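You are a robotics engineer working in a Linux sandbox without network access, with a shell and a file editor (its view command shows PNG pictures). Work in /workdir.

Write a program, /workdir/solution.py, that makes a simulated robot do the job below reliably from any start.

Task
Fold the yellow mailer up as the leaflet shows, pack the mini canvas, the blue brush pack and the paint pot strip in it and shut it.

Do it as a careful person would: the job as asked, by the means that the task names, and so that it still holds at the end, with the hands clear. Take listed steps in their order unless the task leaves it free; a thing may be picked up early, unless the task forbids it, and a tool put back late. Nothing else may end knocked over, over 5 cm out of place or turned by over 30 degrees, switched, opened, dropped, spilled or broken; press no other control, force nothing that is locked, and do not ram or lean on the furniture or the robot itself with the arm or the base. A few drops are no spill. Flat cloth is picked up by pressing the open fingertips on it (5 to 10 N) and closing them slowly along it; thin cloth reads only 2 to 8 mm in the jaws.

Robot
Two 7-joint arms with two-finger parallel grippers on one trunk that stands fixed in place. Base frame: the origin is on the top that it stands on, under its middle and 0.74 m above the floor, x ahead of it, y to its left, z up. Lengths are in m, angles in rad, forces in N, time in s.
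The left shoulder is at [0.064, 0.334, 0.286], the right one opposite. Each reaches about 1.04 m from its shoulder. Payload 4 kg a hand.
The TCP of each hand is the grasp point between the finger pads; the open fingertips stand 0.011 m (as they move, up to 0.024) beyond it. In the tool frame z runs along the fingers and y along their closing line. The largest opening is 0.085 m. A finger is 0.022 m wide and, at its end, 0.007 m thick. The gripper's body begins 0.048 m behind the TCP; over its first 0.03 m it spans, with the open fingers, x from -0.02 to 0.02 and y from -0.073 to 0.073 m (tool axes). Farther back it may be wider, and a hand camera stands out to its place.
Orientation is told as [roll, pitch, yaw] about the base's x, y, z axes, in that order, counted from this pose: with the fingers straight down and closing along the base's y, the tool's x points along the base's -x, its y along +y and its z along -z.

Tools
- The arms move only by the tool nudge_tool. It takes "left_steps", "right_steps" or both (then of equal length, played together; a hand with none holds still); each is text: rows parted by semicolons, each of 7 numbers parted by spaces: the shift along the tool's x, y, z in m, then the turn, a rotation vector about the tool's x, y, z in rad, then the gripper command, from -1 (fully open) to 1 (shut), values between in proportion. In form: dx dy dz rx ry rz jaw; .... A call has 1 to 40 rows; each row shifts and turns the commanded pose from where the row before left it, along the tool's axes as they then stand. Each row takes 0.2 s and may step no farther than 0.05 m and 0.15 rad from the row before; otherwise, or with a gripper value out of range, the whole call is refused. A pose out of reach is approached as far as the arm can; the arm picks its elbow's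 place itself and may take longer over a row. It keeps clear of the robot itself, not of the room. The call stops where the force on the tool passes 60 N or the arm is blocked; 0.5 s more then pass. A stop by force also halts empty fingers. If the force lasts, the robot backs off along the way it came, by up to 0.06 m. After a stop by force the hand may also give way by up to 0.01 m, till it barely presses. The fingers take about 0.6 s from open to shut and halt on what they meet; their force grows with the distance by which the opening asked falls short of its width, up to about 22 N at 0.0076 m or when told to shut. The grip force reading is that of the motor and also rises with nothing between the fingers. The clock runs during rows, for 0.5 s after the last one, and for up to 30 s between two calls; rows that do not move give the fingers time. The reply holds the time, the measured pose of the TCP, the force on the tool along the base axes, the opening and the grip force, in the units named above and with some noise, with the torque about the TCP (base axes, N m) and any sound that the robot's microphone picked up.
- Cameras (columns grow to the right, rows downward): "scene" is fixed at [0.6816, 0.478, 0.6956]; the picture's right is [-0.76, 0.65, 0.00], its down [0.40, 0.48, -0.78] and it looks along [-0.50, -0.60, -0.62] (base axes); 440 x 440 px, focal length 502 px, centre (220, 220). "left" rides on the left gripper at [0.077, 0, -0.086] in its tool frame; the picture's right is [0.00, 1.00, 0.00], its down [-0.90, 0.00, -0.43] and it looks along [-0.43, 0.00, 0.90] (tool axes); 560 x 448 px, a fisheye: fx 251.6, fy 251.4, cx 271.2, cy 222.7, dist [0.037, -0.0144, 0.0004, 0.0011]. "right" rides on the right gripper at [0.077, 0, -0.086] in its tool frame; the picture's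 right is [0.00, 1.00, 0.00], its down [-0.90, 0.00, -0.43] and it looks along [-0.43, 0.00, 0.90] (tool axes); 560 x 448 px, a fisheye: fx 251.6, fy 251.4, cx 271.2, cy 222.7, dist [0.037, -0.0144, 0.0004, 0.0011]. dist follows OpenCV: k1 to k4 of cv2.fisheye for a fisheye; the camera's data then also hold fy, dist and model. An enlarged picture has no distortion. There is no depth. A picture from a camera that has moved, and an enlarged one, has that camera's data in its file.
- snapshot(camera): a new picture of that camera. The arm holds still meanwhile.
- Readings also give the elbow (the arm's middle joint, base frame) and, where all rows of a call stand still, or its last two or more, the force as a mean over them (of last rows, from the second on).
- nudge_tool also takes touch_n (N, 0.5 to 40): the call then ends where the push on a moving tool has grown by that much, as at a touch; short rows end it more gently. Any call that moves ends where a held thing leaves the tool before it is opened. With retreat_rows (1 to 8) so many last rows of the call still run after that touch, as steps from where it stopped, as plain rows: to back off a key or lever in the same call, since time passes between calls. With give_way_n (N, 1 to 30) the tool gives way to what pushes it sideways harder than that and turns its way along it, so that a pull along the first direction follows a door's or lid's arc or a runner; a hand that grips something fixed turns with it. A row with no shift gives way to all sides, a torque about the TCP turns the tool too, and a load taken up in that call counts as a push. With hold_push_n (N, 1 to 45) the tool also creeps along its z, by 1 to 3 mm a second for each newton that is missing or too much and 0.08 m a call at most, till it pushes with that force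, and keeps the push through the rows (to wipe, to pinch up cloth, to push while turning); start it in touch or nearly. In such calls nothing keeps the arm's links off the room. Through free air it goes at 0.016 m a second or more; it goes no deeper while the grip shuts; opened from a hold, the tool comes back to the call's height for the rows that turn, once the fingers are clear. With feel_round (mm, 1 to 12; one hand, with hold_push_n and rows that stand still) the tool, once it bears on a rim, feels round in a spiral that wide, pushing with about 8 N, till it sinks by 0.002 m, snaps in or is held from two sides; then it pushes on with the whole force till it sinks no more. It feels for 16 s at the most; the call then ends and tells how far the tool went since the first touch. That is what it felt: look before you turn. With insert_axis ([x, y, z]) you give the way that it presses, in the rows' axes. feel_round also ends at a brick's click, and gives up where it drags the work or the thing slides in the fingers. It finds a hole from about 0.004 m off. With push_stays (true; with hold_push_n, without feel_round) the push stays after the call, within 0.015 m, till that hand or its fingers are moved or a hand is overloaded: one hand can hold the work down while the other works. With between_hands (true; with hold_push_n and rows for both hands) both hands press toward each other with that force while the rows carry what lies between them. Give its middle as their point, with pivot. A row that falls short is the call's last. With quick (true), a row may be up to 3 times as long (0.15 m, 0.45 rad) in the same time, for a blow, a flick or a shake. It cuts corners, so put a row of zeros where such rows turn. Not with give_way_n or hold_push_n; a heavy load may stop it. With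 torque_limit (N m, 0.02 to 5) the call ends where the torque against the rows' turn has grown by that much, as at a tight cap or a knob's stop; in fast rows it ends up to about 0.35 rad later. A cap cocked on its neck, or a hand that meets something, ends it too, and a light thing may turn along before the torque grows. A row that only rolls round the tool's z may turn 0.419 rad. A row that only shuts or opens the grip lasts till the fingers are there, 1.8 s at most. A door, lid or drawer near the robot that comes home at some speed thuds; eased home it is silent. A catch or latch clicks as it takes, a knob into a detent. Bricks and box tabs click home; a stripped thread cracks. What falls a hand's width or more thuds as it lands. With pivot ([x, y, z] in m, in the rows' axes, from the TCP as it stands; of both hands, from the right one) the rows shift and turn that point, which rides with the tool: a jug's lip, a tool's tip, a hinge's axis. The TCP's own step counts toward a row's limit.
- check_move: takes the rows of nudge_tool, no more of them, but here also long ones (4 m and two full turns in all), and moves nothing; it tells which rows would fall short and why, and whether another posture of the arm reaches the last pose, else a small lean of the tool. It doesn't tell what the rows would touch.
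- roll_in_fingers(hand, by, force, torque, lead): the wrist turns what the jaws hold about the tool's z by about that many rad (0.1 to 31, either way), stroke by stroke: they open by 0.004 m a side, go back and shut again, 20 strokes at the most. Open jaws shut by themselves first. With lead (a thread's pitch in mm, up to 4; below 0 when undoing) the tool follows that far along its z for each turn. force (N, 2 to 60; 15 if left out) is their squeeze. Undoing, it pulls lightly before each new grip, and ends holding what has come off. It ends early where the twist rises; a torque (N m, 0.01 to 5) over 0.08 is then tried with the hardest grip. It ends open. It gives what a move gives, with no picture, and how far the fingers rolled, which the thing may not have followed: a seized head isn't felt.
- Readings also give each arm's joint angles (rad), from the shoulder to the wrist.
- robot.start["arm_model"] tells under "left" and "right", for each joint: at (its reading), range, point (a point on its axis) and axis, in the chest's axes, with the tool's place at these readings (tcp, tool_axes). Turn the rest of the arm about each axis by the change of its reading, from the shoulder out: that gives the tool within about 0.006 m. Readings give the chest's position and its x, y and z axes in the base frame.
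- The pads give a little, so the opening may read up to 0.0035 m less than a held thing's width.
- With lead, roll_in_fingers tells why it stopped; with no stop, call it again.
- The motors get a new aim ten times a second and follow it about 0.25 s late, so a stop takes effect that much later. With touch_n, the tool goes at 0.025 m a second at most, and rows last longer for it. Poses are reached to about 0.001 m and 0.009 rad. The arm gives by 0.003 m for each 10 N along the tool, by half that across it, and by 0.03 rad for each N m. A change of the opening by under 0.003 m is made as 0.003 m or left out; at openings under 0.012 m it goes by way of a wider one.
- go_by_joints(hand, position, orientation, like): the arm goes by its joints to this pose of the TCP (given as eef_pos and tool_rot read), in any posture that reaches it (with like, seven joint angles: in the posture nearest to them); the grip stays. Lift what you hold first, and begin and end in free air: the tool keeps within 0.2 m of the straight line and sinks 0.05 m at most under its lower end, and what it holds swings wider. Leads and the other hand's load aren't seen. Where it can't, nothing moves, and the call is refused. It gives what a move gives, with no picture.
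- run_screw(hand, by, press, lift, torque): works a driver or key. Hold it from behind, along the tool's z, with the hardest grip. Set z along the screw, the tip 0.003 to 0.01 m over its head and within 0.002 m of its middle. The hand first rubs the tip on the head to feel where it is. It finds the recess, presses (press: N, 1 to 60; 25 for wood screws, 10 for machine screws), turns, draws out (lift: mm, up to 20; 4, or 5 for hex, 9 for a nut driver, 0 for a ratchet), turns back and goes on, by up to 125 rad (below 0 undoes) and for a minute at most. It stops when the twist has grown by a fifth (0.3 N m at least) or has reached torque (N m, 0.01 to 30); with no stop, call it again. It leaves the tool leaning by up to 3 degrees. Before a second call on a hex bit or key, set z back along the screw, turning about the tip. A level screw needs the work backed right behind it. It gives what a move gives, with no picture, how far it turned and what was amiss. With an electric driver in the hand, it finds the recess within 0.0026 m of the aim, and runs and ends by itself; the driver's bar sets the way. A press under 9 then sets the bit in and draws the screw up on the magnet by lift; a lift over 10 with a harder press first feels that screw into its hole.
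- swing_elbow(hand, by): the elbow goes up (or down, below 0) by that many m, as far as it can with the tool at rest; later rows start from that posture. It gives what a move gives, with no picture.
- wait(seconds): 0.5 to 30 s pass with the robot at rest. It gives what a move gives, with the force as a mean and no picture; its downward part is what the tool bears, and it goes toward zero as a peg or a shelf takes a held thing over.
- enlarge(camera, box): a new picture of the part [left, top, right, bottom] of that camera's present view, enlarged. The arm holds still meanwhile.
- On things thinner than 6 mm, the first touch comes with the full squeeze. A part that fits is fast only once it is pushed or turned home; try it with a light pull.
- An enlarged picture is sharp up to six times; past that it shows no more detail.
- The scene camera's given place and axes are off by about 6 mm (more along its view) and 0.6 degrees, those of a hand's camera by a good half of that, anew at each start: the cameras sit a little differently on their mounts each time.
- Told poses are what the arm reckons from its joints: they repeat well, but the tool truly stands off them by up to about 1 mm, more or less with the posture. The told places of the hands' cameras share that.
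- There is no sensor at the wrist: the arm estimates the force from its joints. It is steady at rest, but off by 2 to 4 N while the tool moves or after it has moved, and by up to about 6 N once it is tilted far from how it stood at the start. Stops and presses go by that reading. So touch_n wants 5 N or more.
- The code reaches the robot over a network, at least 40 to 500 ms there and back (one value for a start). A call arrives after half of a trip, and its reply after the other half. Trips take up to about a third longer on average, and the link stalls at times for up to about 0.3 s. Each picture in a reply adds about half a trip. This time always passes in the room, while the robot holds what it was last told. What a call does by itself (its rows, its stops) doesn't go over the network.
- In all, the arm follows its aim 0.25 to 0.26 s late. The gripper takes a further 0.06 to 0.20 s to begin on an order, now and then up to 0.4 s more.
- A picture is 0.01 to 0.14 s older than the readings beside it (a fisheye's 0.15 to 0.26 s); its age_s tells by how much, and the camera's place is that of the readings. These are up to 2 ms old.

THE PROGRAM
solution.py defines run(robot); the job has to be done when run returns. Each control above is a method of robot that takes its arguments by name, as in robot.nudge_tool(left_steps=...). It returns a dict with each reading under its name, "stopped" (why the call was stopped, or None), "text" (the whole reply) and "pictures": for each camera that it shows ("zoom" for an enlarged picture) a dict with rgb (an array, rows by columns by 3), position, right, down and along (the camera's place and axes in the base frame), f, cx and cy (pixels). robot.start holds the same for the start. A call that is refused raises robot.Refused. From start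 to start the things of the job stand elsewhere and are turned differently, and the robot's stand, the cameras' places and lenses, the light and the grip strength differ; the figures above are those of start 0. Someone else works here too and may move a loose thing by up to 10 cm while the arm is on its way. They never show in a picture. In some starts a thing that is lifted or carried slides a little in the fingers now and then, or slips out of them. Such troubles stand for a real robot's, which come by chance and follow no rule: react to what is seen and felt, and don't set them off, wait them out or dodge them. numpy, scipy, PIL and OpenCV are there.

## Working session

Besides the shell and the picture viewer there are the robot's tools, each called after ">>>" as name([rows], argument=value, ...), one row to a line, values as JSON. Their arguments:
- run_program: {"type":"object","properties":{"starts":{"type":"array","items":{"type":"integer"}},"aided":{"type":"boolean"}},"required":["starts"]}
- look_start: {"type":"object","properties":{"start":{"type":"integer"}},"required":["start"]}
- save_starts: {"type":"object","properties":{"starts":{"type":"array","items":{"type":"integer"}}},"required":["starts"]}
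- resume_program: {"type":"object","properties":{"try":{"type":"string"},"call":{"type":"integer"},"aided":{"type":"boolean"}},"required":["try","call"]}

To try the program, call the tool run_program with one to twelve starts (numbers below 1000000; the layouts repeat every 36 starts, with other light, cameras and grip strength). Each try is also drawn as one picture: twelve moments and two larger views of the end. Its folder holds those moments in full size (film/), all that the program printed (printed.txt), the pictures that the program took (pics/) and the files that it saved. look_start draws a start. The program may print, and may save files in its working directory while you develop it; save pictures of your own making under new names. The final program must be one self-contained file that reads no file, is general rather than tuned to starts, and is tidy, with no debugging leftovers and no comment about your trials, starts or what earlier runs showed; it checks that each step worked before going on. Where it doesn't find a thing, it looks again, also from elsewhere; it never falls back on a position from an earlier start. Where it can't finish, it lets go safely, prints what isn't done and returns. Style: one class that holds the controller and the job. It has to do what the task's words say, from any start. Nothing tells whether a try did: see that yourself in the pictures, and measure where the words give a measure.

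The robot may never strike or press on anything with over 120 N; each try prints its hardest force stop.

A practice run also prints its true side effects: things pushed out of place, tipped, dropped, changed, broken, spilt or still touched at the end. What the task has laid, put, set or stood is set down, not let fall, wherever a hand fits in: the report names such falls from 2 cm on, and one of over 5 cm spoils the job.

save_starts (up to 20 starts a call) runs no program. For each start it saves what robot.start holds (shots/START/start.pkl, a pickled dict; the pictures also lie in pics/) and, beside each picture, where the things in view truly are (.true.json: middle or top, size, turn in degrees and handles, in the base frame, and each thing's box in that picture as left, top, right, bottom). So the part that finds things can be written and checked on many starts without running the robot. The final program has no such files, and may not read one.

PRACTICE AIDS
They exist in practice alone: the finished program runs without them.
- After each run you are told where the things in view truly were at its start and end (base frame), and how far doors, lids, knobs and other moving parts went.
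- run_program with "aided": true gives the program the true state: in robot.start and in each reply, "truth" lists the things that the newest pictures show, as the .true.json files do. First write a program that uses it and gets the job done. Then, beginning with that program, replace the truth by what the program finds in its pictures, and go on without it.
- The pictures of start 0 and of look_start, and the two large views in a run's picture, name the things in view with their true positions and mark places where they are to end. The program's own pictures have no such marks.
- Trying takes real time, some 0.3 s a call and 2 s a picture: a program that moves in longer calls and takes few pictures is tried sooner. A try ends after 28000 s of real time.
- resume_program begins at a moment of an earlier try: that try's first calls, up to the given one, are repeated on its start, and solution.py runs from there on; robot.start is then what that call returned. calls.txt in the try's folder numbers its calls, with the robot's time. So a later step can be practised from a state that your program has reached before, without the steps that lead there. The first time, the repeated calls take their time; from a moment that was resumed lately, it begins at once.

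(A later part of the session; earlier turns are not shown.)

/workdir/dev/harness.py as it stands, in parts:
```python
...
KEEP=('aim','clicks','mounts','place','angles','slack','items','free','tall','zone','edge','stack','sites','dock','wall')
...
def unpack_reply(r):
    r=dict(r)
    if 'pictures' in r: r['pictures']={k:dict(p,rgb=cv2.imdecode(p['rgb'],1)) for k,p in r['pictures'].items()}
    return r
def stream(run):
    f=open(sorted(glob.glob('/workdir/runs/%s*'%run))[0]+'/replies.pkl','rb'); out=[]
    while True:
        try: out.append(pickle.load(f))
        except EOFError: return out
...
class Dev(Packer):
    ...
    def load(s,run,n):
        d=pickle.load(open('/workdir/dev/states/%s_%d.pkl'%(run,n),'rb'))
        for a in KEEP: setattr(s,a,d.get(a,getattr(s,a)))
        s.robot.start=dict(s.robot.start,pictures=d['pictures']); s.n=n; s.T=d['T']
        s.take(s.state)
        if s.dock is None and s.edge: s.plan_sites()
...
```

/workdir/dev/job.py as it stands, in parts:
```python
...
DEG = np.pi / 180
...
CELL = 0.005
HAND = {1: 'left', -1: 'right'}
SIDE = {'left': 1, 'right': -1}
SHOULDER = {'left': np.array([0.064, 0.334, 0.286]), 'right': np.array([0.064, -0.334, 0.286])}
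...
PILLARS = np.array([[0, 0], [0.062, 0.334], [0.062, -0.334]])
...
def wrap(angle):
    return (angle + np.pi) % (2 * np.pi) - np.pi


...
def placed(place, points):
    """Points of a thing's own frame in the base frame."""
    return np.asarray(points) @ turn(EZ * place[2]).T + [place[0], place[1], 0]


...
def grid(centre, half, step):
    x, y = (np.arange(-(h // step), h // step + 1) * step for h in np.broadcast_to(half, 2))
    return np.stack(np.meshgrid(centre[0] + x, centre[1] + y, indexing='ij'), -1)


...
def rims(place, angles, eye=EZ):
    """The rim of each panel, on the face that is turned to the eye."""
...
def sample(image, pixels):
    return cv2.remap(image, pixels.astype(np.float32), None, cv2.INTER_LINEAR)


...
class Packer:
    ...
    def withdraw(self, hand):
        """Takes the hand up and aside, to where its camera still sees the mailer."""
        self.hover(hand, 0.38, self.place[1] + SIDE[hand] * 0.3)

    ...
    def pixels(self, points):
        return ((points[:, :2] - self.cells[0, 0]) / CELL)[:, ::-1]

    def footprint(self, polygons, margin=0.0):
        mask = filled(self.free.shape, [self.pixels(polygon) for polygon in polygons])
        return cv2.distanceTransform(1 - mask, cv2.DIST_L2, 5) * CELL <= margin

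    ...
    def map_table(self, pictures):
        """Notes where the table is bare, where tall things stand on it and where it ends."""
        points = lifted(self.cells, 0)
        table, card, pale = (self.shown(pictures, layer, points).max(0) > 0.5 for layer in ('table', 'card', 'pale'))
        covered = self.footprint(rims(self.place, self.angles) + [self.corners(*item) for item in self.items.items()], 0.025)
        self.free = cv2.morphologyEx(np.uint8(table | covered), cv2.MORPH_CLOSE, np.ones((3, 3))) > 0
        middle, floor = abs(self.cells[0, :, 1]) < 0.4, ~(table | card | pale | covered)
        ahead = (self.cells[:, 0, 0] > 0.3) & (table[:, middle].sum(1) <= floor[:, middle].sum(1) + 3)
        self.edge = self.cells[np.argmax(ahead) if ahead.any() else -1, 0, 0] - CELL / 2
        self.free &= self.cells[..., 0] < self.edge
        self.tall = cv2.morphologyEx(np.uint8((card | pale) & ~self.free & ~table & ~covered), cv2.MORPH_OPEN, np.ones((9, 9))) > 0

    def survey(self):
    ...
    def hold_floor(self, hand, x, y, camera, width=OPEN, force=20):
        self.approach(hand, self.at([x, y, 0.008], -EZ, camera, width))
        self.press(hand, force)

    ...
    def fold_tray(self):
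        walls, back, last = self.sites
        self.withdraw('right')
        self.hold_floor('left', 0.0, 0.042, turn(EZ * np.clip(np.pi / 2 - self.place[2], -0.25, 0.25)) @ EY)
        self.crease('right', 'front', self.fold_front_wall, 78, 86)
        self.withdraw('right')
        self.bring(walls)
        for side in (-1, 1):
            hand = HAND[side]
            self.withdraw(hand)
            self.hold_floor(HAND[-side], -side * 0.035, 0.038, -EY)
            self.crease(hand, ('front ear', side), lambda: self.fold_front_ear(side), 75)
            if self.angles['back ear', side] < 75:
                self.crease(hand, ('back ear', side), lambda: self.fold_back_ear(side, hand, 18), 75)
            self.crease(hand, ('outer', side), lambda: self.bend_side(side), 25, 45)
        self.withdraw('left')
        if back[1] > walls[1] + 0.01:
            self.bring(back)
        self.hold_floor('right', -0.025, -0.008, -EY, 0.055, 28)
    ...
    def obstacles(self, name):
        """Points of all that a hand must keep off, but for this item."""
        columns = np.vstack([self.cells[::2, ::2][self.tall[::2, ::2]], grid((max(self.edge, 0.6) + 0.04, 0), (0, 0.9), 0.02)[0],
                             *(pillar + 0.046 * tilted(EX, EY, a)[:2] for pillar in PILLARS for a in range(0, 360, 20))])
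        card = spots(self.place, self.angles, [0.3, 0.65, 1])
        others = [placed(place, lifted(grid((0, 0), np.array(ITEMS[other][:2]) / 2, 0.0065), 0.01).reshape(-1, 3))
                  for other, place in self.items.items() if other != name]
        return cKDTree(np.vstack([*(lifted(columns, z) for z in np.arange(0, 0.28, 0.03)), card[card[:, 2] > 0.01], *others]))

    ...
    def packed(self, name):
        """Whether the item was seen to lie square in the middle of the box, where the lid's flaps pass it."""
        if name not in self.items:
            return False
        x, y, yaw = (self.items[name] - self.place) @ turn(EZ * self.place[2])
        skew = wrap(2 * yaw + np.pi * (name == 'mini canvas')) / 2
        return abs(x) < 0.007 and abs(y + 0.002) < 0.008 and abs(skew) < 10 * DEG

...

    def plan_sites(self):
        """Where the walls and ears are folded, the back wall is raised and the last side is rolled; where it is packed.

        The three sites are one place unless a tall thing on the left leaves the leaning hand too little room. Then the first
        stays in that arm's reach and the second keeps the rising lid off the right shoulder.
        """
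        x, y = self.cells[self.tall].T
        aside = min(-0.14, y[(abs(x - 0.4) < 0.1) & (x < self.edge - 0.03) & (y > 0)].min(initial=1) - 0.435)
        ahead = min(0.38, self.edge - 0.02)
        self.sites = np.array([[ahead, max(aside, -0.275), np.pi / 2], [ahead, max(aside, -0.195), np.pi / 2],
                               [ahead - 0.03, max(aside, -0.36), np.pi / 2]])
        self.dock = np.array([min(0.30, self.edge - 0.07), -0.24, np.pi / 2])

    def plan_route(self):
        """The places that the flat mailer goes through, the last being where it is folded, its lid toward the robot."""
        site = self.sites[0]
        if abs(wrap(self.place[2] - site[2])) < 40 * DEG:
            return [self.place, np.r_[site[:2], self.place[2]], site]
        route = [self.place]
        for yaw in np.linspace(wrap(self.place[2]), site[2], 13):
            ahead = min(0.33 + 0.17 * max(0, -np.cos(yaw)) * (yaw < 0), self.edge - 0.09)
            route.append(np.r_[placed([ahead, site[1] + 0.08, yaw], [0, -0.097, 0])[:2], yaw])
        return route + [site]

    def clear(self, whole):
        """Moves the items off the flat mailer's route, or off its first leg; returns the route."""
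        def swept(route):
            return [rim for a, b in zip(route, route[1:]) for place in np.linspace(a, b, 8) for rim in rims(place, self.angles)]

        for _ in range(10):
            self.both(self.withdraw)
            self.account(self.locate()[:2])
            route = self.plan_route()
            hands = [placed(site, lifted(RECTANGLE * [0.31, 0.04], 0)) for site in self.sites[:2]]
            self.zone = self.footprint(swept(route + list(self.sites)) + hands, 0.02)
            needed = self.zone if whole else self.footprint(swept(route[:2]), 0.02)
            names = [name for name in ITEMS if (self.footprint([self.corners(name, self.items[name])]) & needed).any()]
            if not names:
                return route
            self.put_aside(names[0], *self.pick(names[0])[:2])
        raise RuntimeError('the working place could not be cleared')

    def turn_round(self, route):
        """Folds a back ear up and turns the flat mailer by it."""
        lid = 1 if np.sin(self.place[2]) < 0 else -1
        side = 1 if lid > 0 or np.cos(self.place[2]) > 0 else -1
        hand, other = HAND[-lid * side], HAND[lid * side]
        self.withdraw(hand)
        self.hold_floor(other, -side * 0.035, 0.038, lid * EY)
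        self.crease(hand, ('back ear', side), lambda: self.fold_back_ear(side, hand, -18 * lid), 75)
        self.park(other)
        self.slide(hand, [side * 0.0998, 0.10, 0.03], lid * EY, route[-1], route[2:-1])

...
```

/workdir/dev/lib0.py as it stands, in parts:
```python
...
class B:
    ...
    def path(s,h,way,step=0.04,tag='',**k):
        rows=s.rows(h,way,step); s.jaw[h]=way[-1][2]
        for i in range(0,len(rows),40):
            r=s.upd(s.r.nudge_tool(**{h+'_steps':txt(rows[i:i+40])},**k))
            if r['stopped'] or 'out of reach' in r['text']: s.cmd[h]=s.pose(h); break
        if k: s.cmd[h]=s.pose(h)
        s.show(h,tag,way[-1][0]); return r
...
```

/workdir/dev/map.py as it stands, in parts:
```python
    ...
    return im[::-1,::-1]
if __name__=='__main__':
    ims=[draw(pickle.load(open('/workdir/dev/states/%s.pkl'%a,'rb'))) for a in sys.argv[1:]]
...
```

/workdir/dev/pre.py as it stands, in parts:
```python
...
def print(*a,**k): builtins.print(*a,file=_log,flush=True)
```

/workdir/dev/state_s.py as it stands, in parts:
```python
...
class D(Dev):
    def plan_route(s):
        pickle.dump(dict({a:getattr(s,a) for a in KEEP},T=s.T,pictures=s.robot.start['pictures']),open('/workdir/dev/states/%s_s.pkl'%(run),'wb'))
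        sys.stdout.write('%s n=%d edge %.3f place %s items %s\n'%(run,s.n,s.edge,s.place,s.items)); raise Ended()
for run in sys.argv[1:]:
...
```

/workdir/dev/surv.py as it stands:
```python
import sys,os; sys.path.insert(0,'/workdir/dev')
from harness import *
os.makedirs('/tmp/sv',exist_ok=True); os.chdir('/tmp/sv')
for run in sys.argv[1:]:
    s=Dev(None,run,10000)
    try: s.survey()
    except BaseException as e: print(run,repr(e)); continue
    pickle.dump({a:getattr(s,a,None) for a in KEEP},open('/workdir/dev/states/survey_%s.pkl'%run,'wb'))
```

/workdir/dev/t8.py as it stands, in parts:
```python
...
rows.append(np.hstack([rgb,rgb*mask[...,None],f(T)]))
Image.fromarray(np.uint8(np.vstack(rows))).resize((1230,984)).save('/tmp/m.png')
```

>>> run_program(starts=[78,93], aided=true)

```text
start 78: the program ran to its end; ended at 106 s after 40 calls; force stops 0; side effects: none; picture: runs/063_start78/film.png
truly, at the start (base frame, m): yellow mailer middle [0.18, 0.148, 0.002], turned -115.0 degrees; mini canvas middle [0.085, -0.186, 0.008], turned -38.0 degrees; yellow mailer inside top [0.183, 0.147, 0.003], turned -115.0 degrees; blue brush pack middle [0.095, 0.701, 0.008], turned -152.0 degrees; paint pot strip middle [0.21, -0.188, 0.009], turned 110.0 degrees; leaflet middle [0.395, 0.644, 0.133], turned -103.0 degrees; yellow mailer tuck flap middle [0.45, 0.023, 0.002], turned to -0.0 degrees (shut 90.0, open 0.0); yellow mailer left lid wing middle [0.413, 0.173, 0.002], turned to 0.0 degrees (shut 90.0, open 0.0); yellow mailer lid middle [0.362, 0.064, 0.002], turned to -0.0 degrees (shut 90.0, open 0.0); yellow mailer back wall middle [0.272, 0.105, 0.002], turned to -0.0 degrees (shut 90.0, open 0.0); yellow mailer left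 back ear middle [0.325, 0.223, 0.002], turned to 0.0 degrees (shut 90.0, open 0.0); yellow mailer right lid wing middle [0.312, -0.046, 0.002], turned to 0.0 degrees (shut 90.0, open 0.0); yellow mailer right back ear middle [0.216, -0.011, 0.002], turned to 0.0 degrees (shut 90.0, open 0.0); yellow mailer left outer wall middle [0.239, 0.276, 0.002], turned to -0.0 degrees (shut 90.0, open 0.0); yellow mailer left inner wall middle [0.273, 0.35, 0.002], turned to 0.0 degrees (shut 90.0, open 0.0); yellow mailer left wall top middle [0.256, 0.313, 0.002], turned to 0.0 degrees (shut 90.0, open 0.0)
truly, at the end (base frame, m): yellow mailer middle [0.18, 0.148, 0.002], turned -115.0 degrees; mini canvas middle [0.085, -0.186, 0.008], turned -38.0 degrees; yellow mailer inside top [0.183, 0.147, 0.003], turned -115.0 degrees; blue brush pack middle [0.095, 0.701, 0.008], turned -152.0 degrees; paint pot strip middle [0.21, -0.188, 0.009], turned 110.0 degrees; leaflet middle [0.395, 0.644, 0.133], turned -103.0 degrees; leaflet middle [0.413, -0.72, 0.133], turned -90.0 degrees; yellow mailer left inner wall middle [0.273, 0.35, 0.002], turned to 0.0 degrees (shut 90.0, open 0.0); yellow mailer left wall top middle [0.256, 0.313, 0.002], turned to 0.0 degrees (shut 90.0, open 0.0); yellow mailer left outer wall middle [0.239, 0.276, 0.002], turned to -0.0 degrees (shut 90.0, open 0.0); canvas ledge middle [0.094, -0.635, 0.011], turned 180.0 degrees; yellow mailer left front ear middle [0.143, 0.307, 0.002], turned to -0.0 degrees (shut 90.0, open 0.0); yellow mailer left back ear middle [0.325, 0.223, 0.002], turned to 0.0 degrees (shut 90.0, open 0.0); easel head rail middle [0.094, -0.71, 0.007], turned 0.0 degrees
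truly, parts that move: yellow mailer tuck flap turns from 90 (shut) to 0 (open) degrees: -0 at the start, -0 to -0 on the way, -0 at the end; yellow mailer left lid wing turns from 90 (shut) to 0 (open) degrees: 0 at the start, 0 to 0 on the way, 0 at the end; yellow mailer lid turns from 90 (shut) to 0 (open) degrees: -0 at the start, -0 to -0 on the way, -0 at the end; yellow mailer back wall turns from 90 (shut) to 0 (open) degrees: -0 at the start, -0 to -0 on the way, -0 at the end; yellow mailer left back ear turns from 90 (shut) to 0 (open) degrees: 0 at the start, 0 to 0 on the way, 0 at the end; yellow mailer right lid wing turns from 90 (shut) to 0 (open) degrees: 0 at the start, 0 to 0 on the way, 0 at the end; yellow mailer right back ear turns from 90 (shut) to 0 (open) degrees: 0 at the start, 0 to 0 on the way, 0 at the end; yellow mailer left outer wall turns from 90 (shut) to 0 (open) degrees: -0 at the start, -0 to -0 on the way, -0 at the end

start 93: the program ran to its end; ended at 104 s after 39 calls; force stops 0; side effects: none; picture: runs/063_start93/film.png
truly, at the start (base frame, m): yellow mailer middle [0.143, 0.145, 0.002], turned -83.0 degrees; mini canvas middle [0.243, -0.201, 0.008], turned -85.0 degrees; yellow mailer inside top [0.147, 0.145, 0.003], turned -83.0 degrees; blue brush pack middle [0.037, 0.636, 0.008], turned 31.0 degrees; paint pot strip middle [0.027, -0.145, 0.009], turned 134.0 degrees; leaflet middle [0.411, 0.619, 0.133], turned -100.0 degrees; yellow mailer right lid wing middle [0.358, 0.05, 0.002], turned to 0.0 degrees (shut 90.0, open 0.0); yellow mailer right back ear middle [0.258, 0.029, 0.002], turned to 0.0 degrees (shut 90.0, open 0.0); yellow mailer lid middle [0.343, 0.169, 0.002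], turned to -0.0 degrees (shut 90.0, open 0.0); yellow mailer tuck flap middle [0.439, 0.18, 0.002], turned to -0.0 degrees (shut 90.0, open 0.0); yellow mailer back wall middle [0.244, 0.157, 0.002], turned to -0.0 degrees (shut 90.0, open 0.0); yellow mailer right outer wall middle [0.16, 0.005, 0.002], turned to -0.0 degrees (shut 90.0, open 0.0); yellow mailer right wall top middle [0.165, -0.036, 0.002], turned to 0.0 degrees (shut 90.0, open 0.0); yellow mailer right inner wall middle [0.17, -0.076, 0.002], turned to 0.0 degrees (shut 90.0, open 0.0); yellow mailer left lid wing middle [0.329, 0.288, 0.002], turned to 0.0 degrees (shut 90.0, open 0.0); yellow mailer left back ear middle [0.227, 0.285, 0.002], turned to 0.0 degrees (shut 90.0, open 0.0)
truly, at the end (base frame, m): yellow mailer middle [0.143, 0.145, 0.002], turned -83.0 degrees; mini canvas middle [0.243, -0.201, 0.008], turned -85.0 degrees; yellow mailer inside top [0.147, 0.145, 0.003], turned -83.0 degrees; blue brush pack middle [0.037, 0.636, 0.008], turned 31.0 degrees; paint pot strip middle [0.027, -0.145, 0.009], turned 134.0 degrees; leaflet middle [0.411, 0.619, 0.133], turned -100.0 degrees; leaflet middle [0.413, -0.72, 0.133], turned -90.0 degrees; yellow mailer left lid wing middle [0.329, 0.288, 0.002], turned to 0.0 degrees (shut 90.0, open 0.0); yellow mailer left back ear middle [0.227, 0.285, 0.002], turned to 0.0 degrees (shut 90.0, open 0.0); canvas ledge middle [0.094, -0.635, 0.011], turned -180.0 degrees; yellow mailer left inner wall middle [0.117, 0.366, 0.002], turned to 0.0 degrees (shut 90.0, open 0.0); yellow mailer left wall top middle [0.122, 0.326, 0.002], turned to 0.0 degrees (shut 90.0, open 0.0); easel head rail middle [0.094, -0.71, 0.007], turned 0.0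 degrees
truly, parts that move: yellow mailer right lid wing turns from 90 (shut) to 0 (open) degrees: 0 at the start, 0 to 0 on the way, 0 at the end; yellow mailer right back ear turns from 90 (shut) to 0 (open) degrees: 0 at the start, 0 to 0 on the way, 0 at the end; yellow mailer lid turns from 90 (shut) to 0 (open) degrees: -0 at the start, -0 to -0 on the way, -0 at the end; yellow mailer tuck flap turns from 90 (shut) to 0 (open) degrees: -0 at the start, -0 to -0 on the way, -0 at the end; yellow mailer back wall turns from 90 (shut) to 0 (open) degrees: -0 at the start, -0 to -0 on the way, -0 at the end; yellow mailer right outer wall turns from 90 (shut) to 0 (open) degrees: -0 at the start, -0 to -0 on the way, -0 at the end; yellow mailer right wall top turns from 90 (shut) to 0 (open) degrees: 0 at the start, 0 to 0 on the way, 0 at the end; yellow mailer right inner wall turns from 90 (shut) to 0 (open) degrees: 0 at the start, 0 to 0 on the way, 0 at the end
```

```bash
cd /workdir; sleep 100; cat /tmp/sv.log; pgrep -f surv.py; mv dev/states/survey_180_148.pkl dev/states/survey_063_start78.pkl 2>/dev/null; ls dev/states | grep survey; grep -v -e snapshot -e enlarge runs/063_start78/log.txt | cut -c1-130 | tail -32
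```

```text
10636
survey_057_start72.pkl
survey_057_start74.pkl
survey_057_start75.pkl
survey_057_start77.pkl
survey_057_start81.pkl
survey_057_start82.pkl
survey_057_start83.pkl
survey_057_start86.pkl
survey_057_start87.pkl
survey_143_145.pkl
survey_179_149.pkl
surveys.pkl
10 29 raise_elbow<unwind swing_elbow left [0.6 0.4 -0.6 1.4 0.2 1.4 0.4] -> [0.7 0.3 -0.4 1.4 0.1 1.4 0.5] ['left hand out of reac
11 31 unwind<hover go_by_joints left [0.7 0.3 -0.4 1.4 0.1 1.4 0.5] -> [1. 0.3 0. 1.4 -0. 1.4 0.6]
13 34 hover<views L tip[21 -39 309] e[1 1 0] F[-1 -1 -2] w85.0
15 39 hover<park L tip[99 519 310] e[-1 -1 2] F[-1 0 1] w85.0
16 43 unwind<hover go_by_joints left [-0. 0.1 0.6 1.7 -0.1 1.3 0.7] -> [-0.6 0.1 -0.1 1.7 0. 1.3 0.6]
18 47 hover<views R tip[111 -169 309] e[1 1 0] F[0 -1 -1] w85.0
19 49 unwind<hover go_by_joints right [0. 0.1 -0.5 1.7 0.1 1.3 -0.6] -> [0.3 0.1 -0.2 1.7 0. 1.3 -0.5]
21 53 hover<views R tip[49 40 309] e[-1 0 0] F[-2 -2 0] w85.0
22 55 unwind<hover go_by_joints right [0.6 0.4 -0.5 1.4 0.2 1.4 0.4] -> [1. 0.3 -0. 1.4 0. 1.4 0.6]
24 58 hover<views R tip[20 40 309] e[0 0 1] F[-1 0 -1] w85.0
26 63 hover<park R tip[99 -520 310] e[-1 0 1] F[-1 1 -1] w85.0
27 66 unwind<hover go_by_joints right [-0.1 0.1 0.6 1.7 -0. 1.3 0.6] -> [-0.7 0.1 -0.1 1.7 0. 1.3 0.6]
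FIT survey<f 1725 [-0.1 -1.4  0.1] 
FIND mini canvas 1.25 [  83. -188.  320.] [-2. -2. -2.]
FIND mini canvas 1.26 [  85. -187.  323.] [-0. -1.  1.]
FIND mini canvas 1.28 [  86. -188.  323.] [ 1. -2.  1.]
29 83 hover<views L tip[-437 -180 309] e[0 -1 0] F[1 1 0] w85.0
31 88 hover<views L tip[-97 157 309] e[-2 2 0] F[2 -1 -1] w85.0
32 90 unwind<hover go_by_joints left [-0. 0.1 -0.6 1.7 0.1 1.3 -0.6] -> [0.3 0.1 -0.3 1.7 0. 1.3 -0.5]
34 94 hover<park L tip[-408 -1 310] e[1 0 1] F[2 0 0] w85.0
35 96 hover<views R tip[688 342 308] e[0 0 -1] F[1 0 0] w85.0
37 101 hover<views R tip[212 300 308] e[0 1 -1] F[1 1 0] w85.0
38 103 unwind<hover go_by_joints right [-0.1 0.1 -0.6 1.7 0.1 1.3 -0.6] -> [0.2 0.1 -0.3 1.7 0. 1.3 -0.5]
40 106 hover<park R tip[535 437 309] e[1 0 0] F[-1 -1 0] w85.0
FIND blue brush pack 1.40 [ 95. 701. 208.] [ 0. -0.  0.]
FIND paint pot strip 0.81 [215. 290.  63.] [  5. 478. -47.]
FIND paint pot strip 1.04 [ 208. -185.  112.] [-2.  3.  2.]
FIND paint pot strip 0.82 [228. 236. 336.] [ 19. 424.  46.]
FIND paint pot strip 1.26 [ 212. -189.  110.] [ 2. -1.  0.]
FIND paint pot strip 1.30 [ 213. -187.  110.] [3. 1. 0.]
DONE
real 100
```

```bash
cd /workdir; mv dev/states/survey_179_149.pkl dev/states/survey_063_start78.pkl; mv dev/states/survey_143_145.pkl dev/states/survey_063_start93.pkl; while pgrep -f surv.py >/dev/null; do sleep 5; done; cat /tmp/sv.log; cat > dev/maps.py <<'P'
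import sys,glob; sys.path.insert(0,'/workdir/dev')
from harness import *
from PIL import Image
class R: 
    start=unpack_reply(stream('063_start78')[0][1]); Refused=KeyError
def packer(f):
    s=Packer(R); d=pickle.load(open(f,'rb'))
    for a in KEEP:
        if d.get(a) is not None: setattr(s,a,d[a])
    return s
if __name__=='__main__':
  tiles=[]
  for f in sorted(glob.glob('/workdir/dev/states/survey_0*.pkl')):
    s=packer(f)
    im=np.zeros((*s.free.shape,3),np.uint8); im[s.free]=(60,80,160); im[s.tall]=(255,255,255); im[s.footprint(rims(s.place,s.angles))]=(200,170,0)
    x,y=s.cells[s.tall].T
    print(f[-15:-4],'edge %.3f'%s.edge,[round(x[abs(y-c)<0.05].min(initial=1),3) for c in (0.1,0,-0.1,-0.2,-0.3,-0.4)])
    im=np.ascontiguousarray(im[::-1,::-1]); cv2.putText(im,f[-6:-4],(5,20),0,0.7,(255,0,0),2); tiles.append(im)
  tiles+=[tiles[0]*0]*(-len(tiles)%4)
  Image.fromarray(np.vstack([np.hstack(tiles[i:i+4]) for i in range(0,len(tiles),4)])).save('/tmp/m.png')
P
python dev/maps.py
```

```text
047_start37 edge 0.362 [np.float64(1.0), np.float64(1.0), np.float64(1.0), np.float64(-0.18), np.float64(-0.18), np.float64(-0.18)]
047_start40 edge 0.643 [np.float64(0.65), np.float64(0.65), np.float64(0.65), np.float64(-0.18), np.float64(-0.18), np.float64(-0.18)]
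047_start43 edge 0.408 [np.float64(1.0), np.float64(1.0), np.float64(1.0), np.float64(1.0), np.float64(1.0), np.float64(-0.18)]
047_start44 edge 0.458 [np.float64(0.475), np.float64(0.475), np.float64(0.5), np.float64(1.0), np.float64(-0.18), np.float64(-0.18)]
047_start48 edge 0.362 [np.float64(1.0), np.float64(1.0), np.float64(1.0), np.float64(1.0), np.float64(-0.18), np.float64(-0.18)]
047_start53 edge 0.643 [np.float64(0.645), np.float64(0.65), np.float64(0.65), np.float64(0.65), np.float64(-0.125), np.float64(-0.18)]
047_start60 edge 0.408 [np.float64(1.0), np.float64(1.0), np.float64(1.0), np.float64(1.0), np.float64(0.0), np.float64(-0.18)]
047_start69 edge 0.643 [np.float64(0.355), np.float64(0.65), np.float64(0.65), np.float64(-0.18), np.float64(-0.18), np.float64(-0.18)]
057_start72 edge 0.458 [np.float64(1.0), np.float64(1.0), np.float64(1.0), np.float64(1.0), np.float64(1.0), np.float64(-0.13)]
057_start74 edge 0.408 [np.float64(0.495), np.float64(0.49), np.float64(0.525), np.float64(1.0), np.float64(1.0), np.float64(-0.16)]
057_start75 edge 0.408 [np.float64(1.0), np.float64(1.0), np.float64(1.0), np.float64(1.0), np.float64(-0.18), np.float64(-0.18)]
057_start77 edge 0.643 [np.float64(0.65), np.float64(0.655), np.float64(0.65), np.float64(-0.18), np.float64(-0.18), np.float64(-0.18)]
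057_start81 edge 0.458 [np.float64(0.51), np.float64(0.51), np.float64(1.0), np.float64(1.0), np.float64(1.0), np.float64(-0.18)]
057_start82 edge 0.408 [np.float64(1.0), np.float64(1.0), np.float64(1.0), np.float64(1.0), np.float64(1.0), np.float64(-0.145)]
057_start83 edge 0.362 [np.float64(0.485), np.float64(0.475), np.float64(0.51), np.float64(1.0), np.float64(1.0), np.float64(-0.18)]
057_start86 edge 0.643 [np.float64(0.65), np.float64(0.65), np.float64(0.65), np.float64(-0.18), np.float64(-0.18), np.float64(-0.18)]
057_start87 edge 0.643 [np.float64(0.645), np.float64(0.65), np.float64(0.65), np.float64(0.655), np.float64(0.035), np.float64(-0.18)]
057_start88 edge 0.458 [np.float64(1.0), np.float64(0.505), np.float64(0.545), np.float64(1.0), np.float64(1.0), np.float64(-0.1)]
057_start90 edge 0.408 [np.float64(1.0), np.float64(0.5), np.float64(0.525), np.float64(1.0), np.float64(-0.18), np.float64(-0.18)]
063_start78 edge 0.593 [np.float64(0.6), np.float64(0.6), np.float64(0.6), np.float64(0.55), np.float64(-0.17), np.float64(-0.18)]
063_start93 edge 0.593 [np.float64(0.6), np.float64(0.6), np.float64(0.6), np.float64(-0.18), np.float64(-0.18), np.float64(-0.18)]
```

View /tmp/m.png

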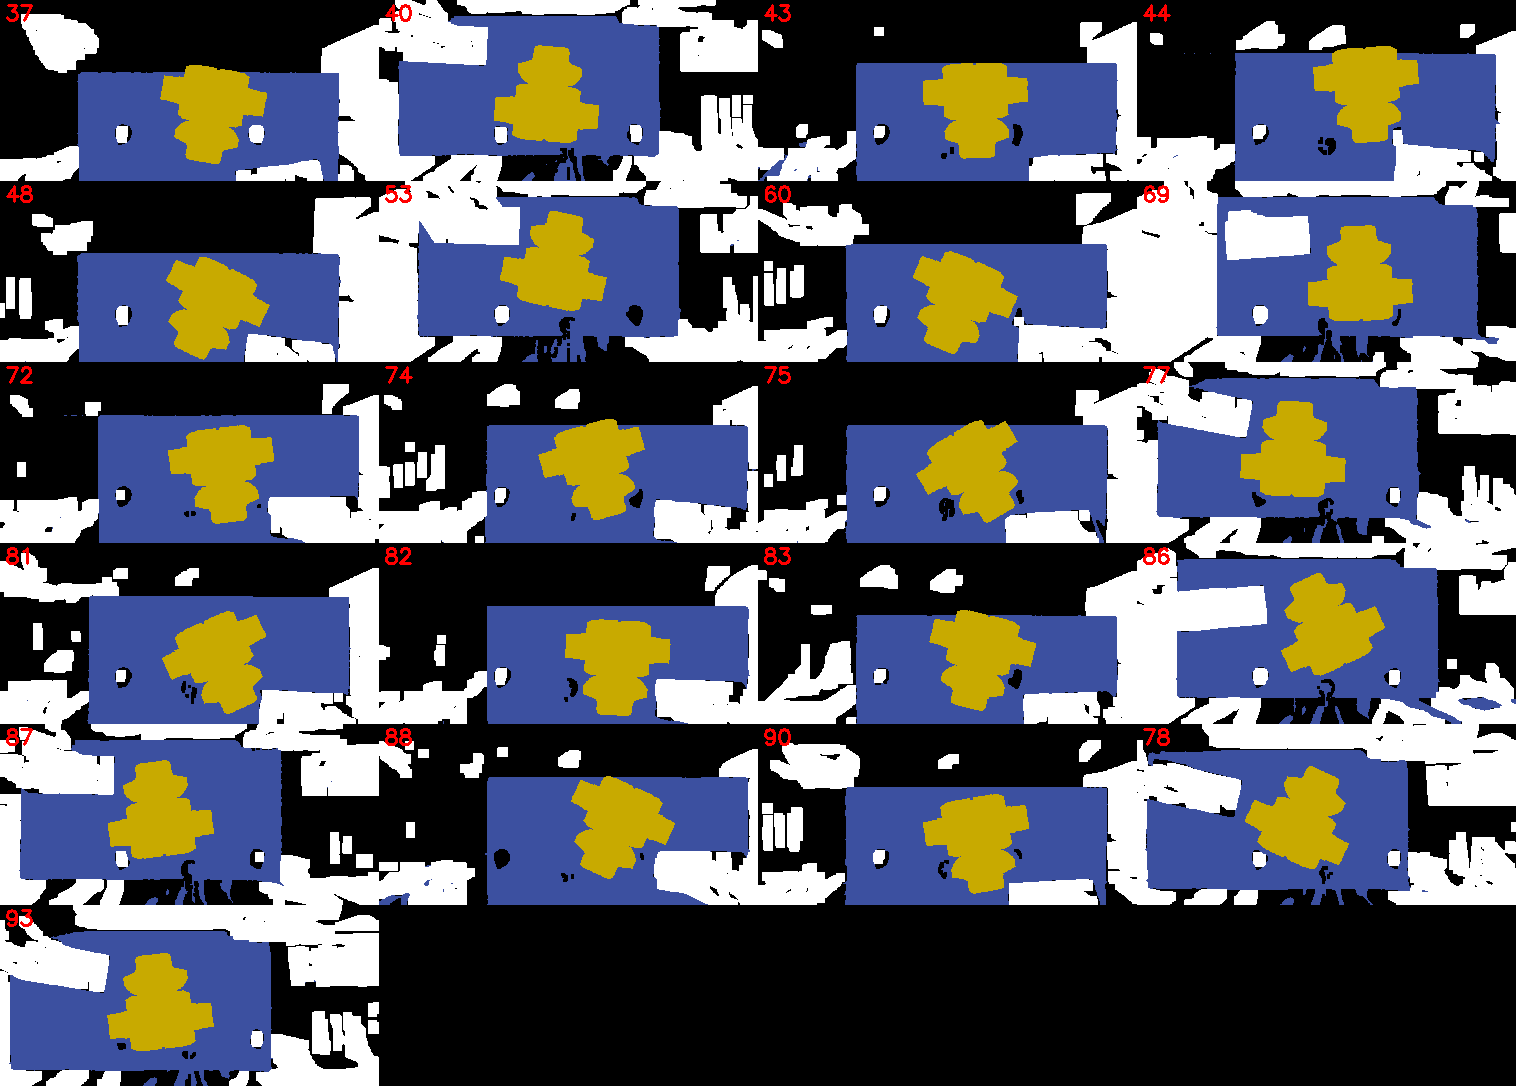

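```bash
cd /workdir; python - <<'P'
s=open('dev/job.py').read()
s=s.replace('''        """Notes where the table is bare, where tall things stand on it and where it ends."""''','''        """Notes where the table is bare, where tall things stand on it, where it ends and whether a wall is there."""''')
s=s.replace('''        self.tall = cv2.morphologyEx(np.uint8((card | pale) & ~self.free & ~table & ~covered), cv2.MORPH_OPEN, np.ones((9, 9))) > 0
''','''        other = (card | pale) & ~self.free & ~table & ~covered
        self.tall = cv2.morphologyEx(np.uint8(other), cv2.MORPH_OPEN, np.ones((9, 9))) > 0
        behind = abs(self.cells[:, 0, 0] - self.edge - 0.015) < 0.01
        self.wall = self.edge + 0.007 if self.tall[behind][:, middle].mean() > 0.4 else np.inf
''')
s=s.replace("grid((max(self.edge, 0.6) + 0.04, 0), (0, 0.9), 0.02)[0],","grid((min(self.wall, 0.66) - 0.02, 0), (0, 0.9), 0.02)[0],")
old=s[s.index("    def plan_sites(self"):s.index("    def clear(self")]
new='''    def plan_sites(self):
        """Where the walls and ears are folded, the back wall is raised, the last side is rolled and the box is packed.

        The first three are one place unless a tall thing on the left leaves the leaning hand too little room. Then the
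        first stays in that arm's reach and the second keeps the rising lid off the right shoulder.
        """
        x, y = self.cells[self.tall].T
        aside = min(-0.14, y[(abs(x - 0.4) < 0.1) & (x < self.edge - 0.03) & (y > 0)].min(initial=1) - 0.435)
        ahead = min(0.38, self.edge - 0.02, self.wall - 0.27)
        self.sites = np.array([[ahead, max(aside, -0.275), np.pi / 2], [ahead, max(aside, -0.195), np.pi / 2],
                               [ahead - 0.03, max(aside, -0.36), np.pi / 2]])
        self.dock = np.array([min(0.30, self.edge - 0.07), -0.24, np.pi / 2])

    def handle(self):
        """Whether the lid points away (1) or not (-1), the side of the back ear to turn the mailer by, and the hand."""
        lid = 1 if np.sin(self.place[2]) < 0 else -1
        side = 1 if lid > 0 or np.cos(self.place[2]) > 0 else -1
        return lid, side, HAND[-lid * side]

    def plan_route(self):
        """The places that the flat mailer goes through, the last being where it is folded, its lid toward the robot.

        If it has to turn far, it turns about its middle, giving way to what stands round it and to the arm's limits.
        """
        site = self.sites[0]
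        if abs(wrap(self.place[2] - site[2])) < 40 * DEG:
            return [self.place, np.r_[site[:2], self.place[2]], site]
        lid, side, hand = self.handle()
        pillars = np.linalg.norm(self.cells[:, :, None] - PILLARS, axis=-1).min(-1) < 0.046
        room = cv2.distanceTransform(np.uint8(~self.tall & ~pillars), cv2.DIST_L2, 5) * CELL
        route, wrist = [self.place], [side * 0.24, 0.095 + 0.1 * lid, 0]
        for yaw in np.linspace(wrap(self.place[2]), site[2], 13):
            aim = placed([min(0.33, self.edge - 0.09), site[1] + 0.08, yaw], [0, -0.097, 0])[:2]
            places = grid(aim, 0.101, 0.005).reshape(-1, 2)
            rim = np.vstack(rims([0, 0, yaw], self.angles))[::3, :2]
            gap = sample(room, self.pixels((places[:, None] + rim).reshape(-1, 2)).reshape(len(places), -1, 2)).min(1)
            stretch = np.linalg.norm(places + (placed([0, 0, yaw], wrist) - SHOULDER[hand])[:2], axis=1)
            cost = np.linalg.norm(places - aim, axis=1) + 10 * np.maximum(0, 0.02 - gap) + 5 * np.maximum(0, 0.275 - stretch)
            route.append(np.r_[places[cost.argmin()], yaw])
            wrist = [side * 0.1, 0.1, 0]
        return route + [site]

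'''
s=s.replace(old,new)
old=s[s.index("        lid = 1 if np.sin(self.place[2]) < 0 else -1\n        side = 1 if lid > 0 or np.cos(self.place[2]) > 0 else -1\n        hand, other"):s.index("        self.withdraw(hand)\n        self.hold_floor(other, -side")]
s=s.replace(old,"        lid, side, hand = self.handle()\n        other = HAND[-SIDE[hand]]\n")
open('dev/job.py','w').write(s)
P
cat > dev/t11.py <<'P'
from maps import *
for f in sorted(glob.glob('/workdir/dev/states/survey_0*.pkl')):
    s=packer(f); middle=abs(s.cells[0,:,1])<0.4
    behind = abs(s.cells[:, 0, 0] - s.edge - 0.015) < 0.01
    m=s.tall[behind][:, middle].mean(); s.wall=s.edge+0.007 if m>0.4 else np.inf
    s.plan_sites(); t=time.time(); r=s.plan_route(); t=time.time()-t
    print(f[-15:-4],'%.2f'%m,s.wall,s.sites[:,:2].round(3).tolist(),'%.1fs'%t)
    if len(r)>3:
        pil = np.linalg.norm(s.cells[:, :, None] - PILLARS, axis=-1).min(-1) < 0.046
        room = cv2.distanceTransform(np.uint8(~s.tall & ~pil), cv2.DIST_L2, 5) * CELL
        gap=lambda p: sample(room,s.pixels(np.vstack(rims(p,s.angles)))[None]).min()
        print('   ',' '.join('%d:(%d,%d)'%(p[2]/DEG,*placed(p,[0,0.097,0])[:2]*1000) for p in r))
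        print('    gaps',[int(1000*min(gap(p) for p in np.linspace(a,b,6))) for a,b in zip(r,r[1:])])
P
cd dev; python t11.py
```

```text
047_start37 0.00 inf [[0.342, -0.14], [0.342, -0.14], [0.312, -0.14]] 0.0s
047_start40 0.70 0.6495000000000001 [[0.38, -0.14], [0.38, -0.14], [0.35, -0.14]] 0.4s
    -94:(253,101) -94:(330,-60) -79:(330,-60) -64:(330,-60) -48:(340,-55) -33:(345,-65) -17:(330,-60) -2:(330,-60) 12:(330,-60) 28:(330,-60) 43:(330,-60) 59:(330,-60) 74:(330,-60) 90:(330,-60) 90:(282,-139)
    gaps [0, 35, 21, 20, 2, 19, 29, 37, 19, 19, 31, 46, 49, 31]
047_start43 0.00 inf [[0.38, -0.14], [0.38, -0.14], [0.35, -0.14]] 0.0s
047_start44 0.08 inf [[0.38, -0.14], [0.38, -0.14], [0.35, -0.14]] 0.0s
047_start48 0.00 inf [[0.342, -0.14], [0.342, -0.14], [0.312, -0.14]] 0.0s
047_start53 0.67 0.6495000000000001 [[0.38, -0.19], [0.38, -0.19], [0.35, -0.19]] 0.2s
    -101:(327,56) -101:(330,-109) -85:(330,-110) -69:(330,-109) -53:(340,-99) -37:(330,-110) -21:(330,-109) -5:(330,-110) 10:(345,-105) 26:(330,-109) 42:(330,-110) 58:(330,-110) 74:(330,-110) 90:(330,-110) 90:(282,-189)
    gaps [20, 20, 34, 20, 7, 26, 35, 17, 19, 19, 24, 51, 58, 12]
047_start60 0.00 inf [[0.38, -0.14], [0.38, -0.14], [0.35, -0.14]] 0.0s
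047_start69 0.91 0.6495000000000001 [[0.38, -0.275], [0.38, -0.195], [0.35, -0.35]] 0.2s
    -88:(261,-166) -88:(355,-195) -73:(335,-195) -58:(330,-195) -43:(340,-185) -28:(360,-185) -13:(345,-175) 0:(375,-165) 15:(330,-285) 30:(330,-195) 45:(330,-195) 60:(329,-195) 75:(330,-195) 90:(330,-195) 90:(282,-275)
    gaps [0, 20, 20, 20, 15, 17, 2, 0, 17, 24, 33, 40, 20, 0]
057_start72 0.00 inf [[0.38, -0.14], [0.38, -0.14], [0.35, -0.14]] 0.0s
057_start74 0.00 inf [[0.38, -0.14], [0.38, -0.14], [0.35, -0.14]] 0.0s
057_start75 0.00 inf [[0.38, -0.14], [0.38, -0.14], [0.35, -0.14]] 0.0s
057_start77 0.75 0.6495000000000001 [[0.38, -0.14], [0.38, -0.14], [0.35, -0.14]] 0.2s
    -92:(288,163) -92:(330,-60) -77:(330,-60) -61:(330,-60) -46:(350,-60) -31:(340,-65) -16:(330,-60) -1:(330,-60) 14:(330,-60) 29:(330,-60) 44:(330,-60) 59:(330,-60) 74:(330,-60) 90:(330,-60) 90:(282,-139)
    gaps [0, 31, 21, 20, 7, 20, 31, 32, 19, 19, 32, 46, 49, 31]
057_start81 0.06 inf [[0.38, -0.14], [0.38, -0.14], [0.35, -0.14]] 0.0s
057_start82 0.00 inf [[0.38, -0.14], [0.38, -0.14], [0.35, -0.14]] 0.0s
057_start83 0.00 inf [[0.342, -0.14], [0.342, -0.14], [0.312, -0.14]] 0.0s
057_start86 0.68 0.6495000000000001 [[0.38, -0.14], [0.38, -0.14], [0.35, -0.14]] 0.2s
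    -64:(328,7) -64:(330,-60) -51:(330,-60) -39:(350,-80) -26:(330,-60) -13:(329,-60) 0:(330,-60) 12:(330,-60) 25:(330,-60) 38:(330,-60) 51:(330,-60) 64:(330,-60) 77:(330,-60) 90:(330,-60) 90:(282,-139)
    gaps [17, 20, 4, 19, 20, 35, 34, 20, 19, 21, 42, 46, 49, 31]
057_start87 0.74 0.6495000000000001 [[0.38, -0.14], [0.38, -0.14], [0.35, -0.14]] 0.2s
    -82:(297,155) -82:(330,-60) -68:(330,-60) -53:(330,-60) -39:(355,-75) -25:(330,-60) -10:(330,-60) 3:(330,-60) 18:(330,-60) 32:(330,-60) 46:(330,-60) 61:(330,-60) 75:(330,-60) 90:(330,-60) 90:(282,-139)
    gaps [2, 22, 21, 9, 20, 21, 41, 26, 19, 19, 35, 46, 49, 31]
057_start88 0.00 inf [[0.38, -0.14], [0.38, -0.14], [0.35, -0.14]] 0.0s
057_start90 0.00 inf [[0.38, -0.14], [0.38, -0.14], [0.35, -0.14]] 0.0s
063_start78 0.98 0.5995 [[0.33, -0.14], [0.33, -0.14], [0.3, -0.14]] 0.2s
    -114:(266,107) -114:(335,14) -97:(330,-60) -80:(330,-60) -63:(330,-60) -46:(350,-60) -29:(325,-80) -12:(300,-65) 4:(310,-45) 21:(285,-45) 38:(285,-60) 55:(309,-60) 72:(320,-60) 90:(315,-50) 90:(232,-139)
    gaps [0, 21, 27, 21, 20, 3, 13, 0, 16, 14, 14, 16, 19, 0]
063_start93 0.98 0.5995 [[0.33, -0.14], [0.33, -0.14], [0.3, -0.14]] 0.2s
    -83:(239,156) -83:(330,-60) -68:(330,-60) -54:(330,-60) -39:(360,-65) -25:(325,-60) -11:(295,-65) 3:(315,-40) 17:(285,-45) 32:(280,-60) 46:(290,-60) 61:(310,-60) 75:(320,-60) 90:(320,-50) 90:(232,-139)
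    gaps [0, 22, 21, 14, 10, 10, 3, 19, 16, 17, 20, 21, 19, 0]
```

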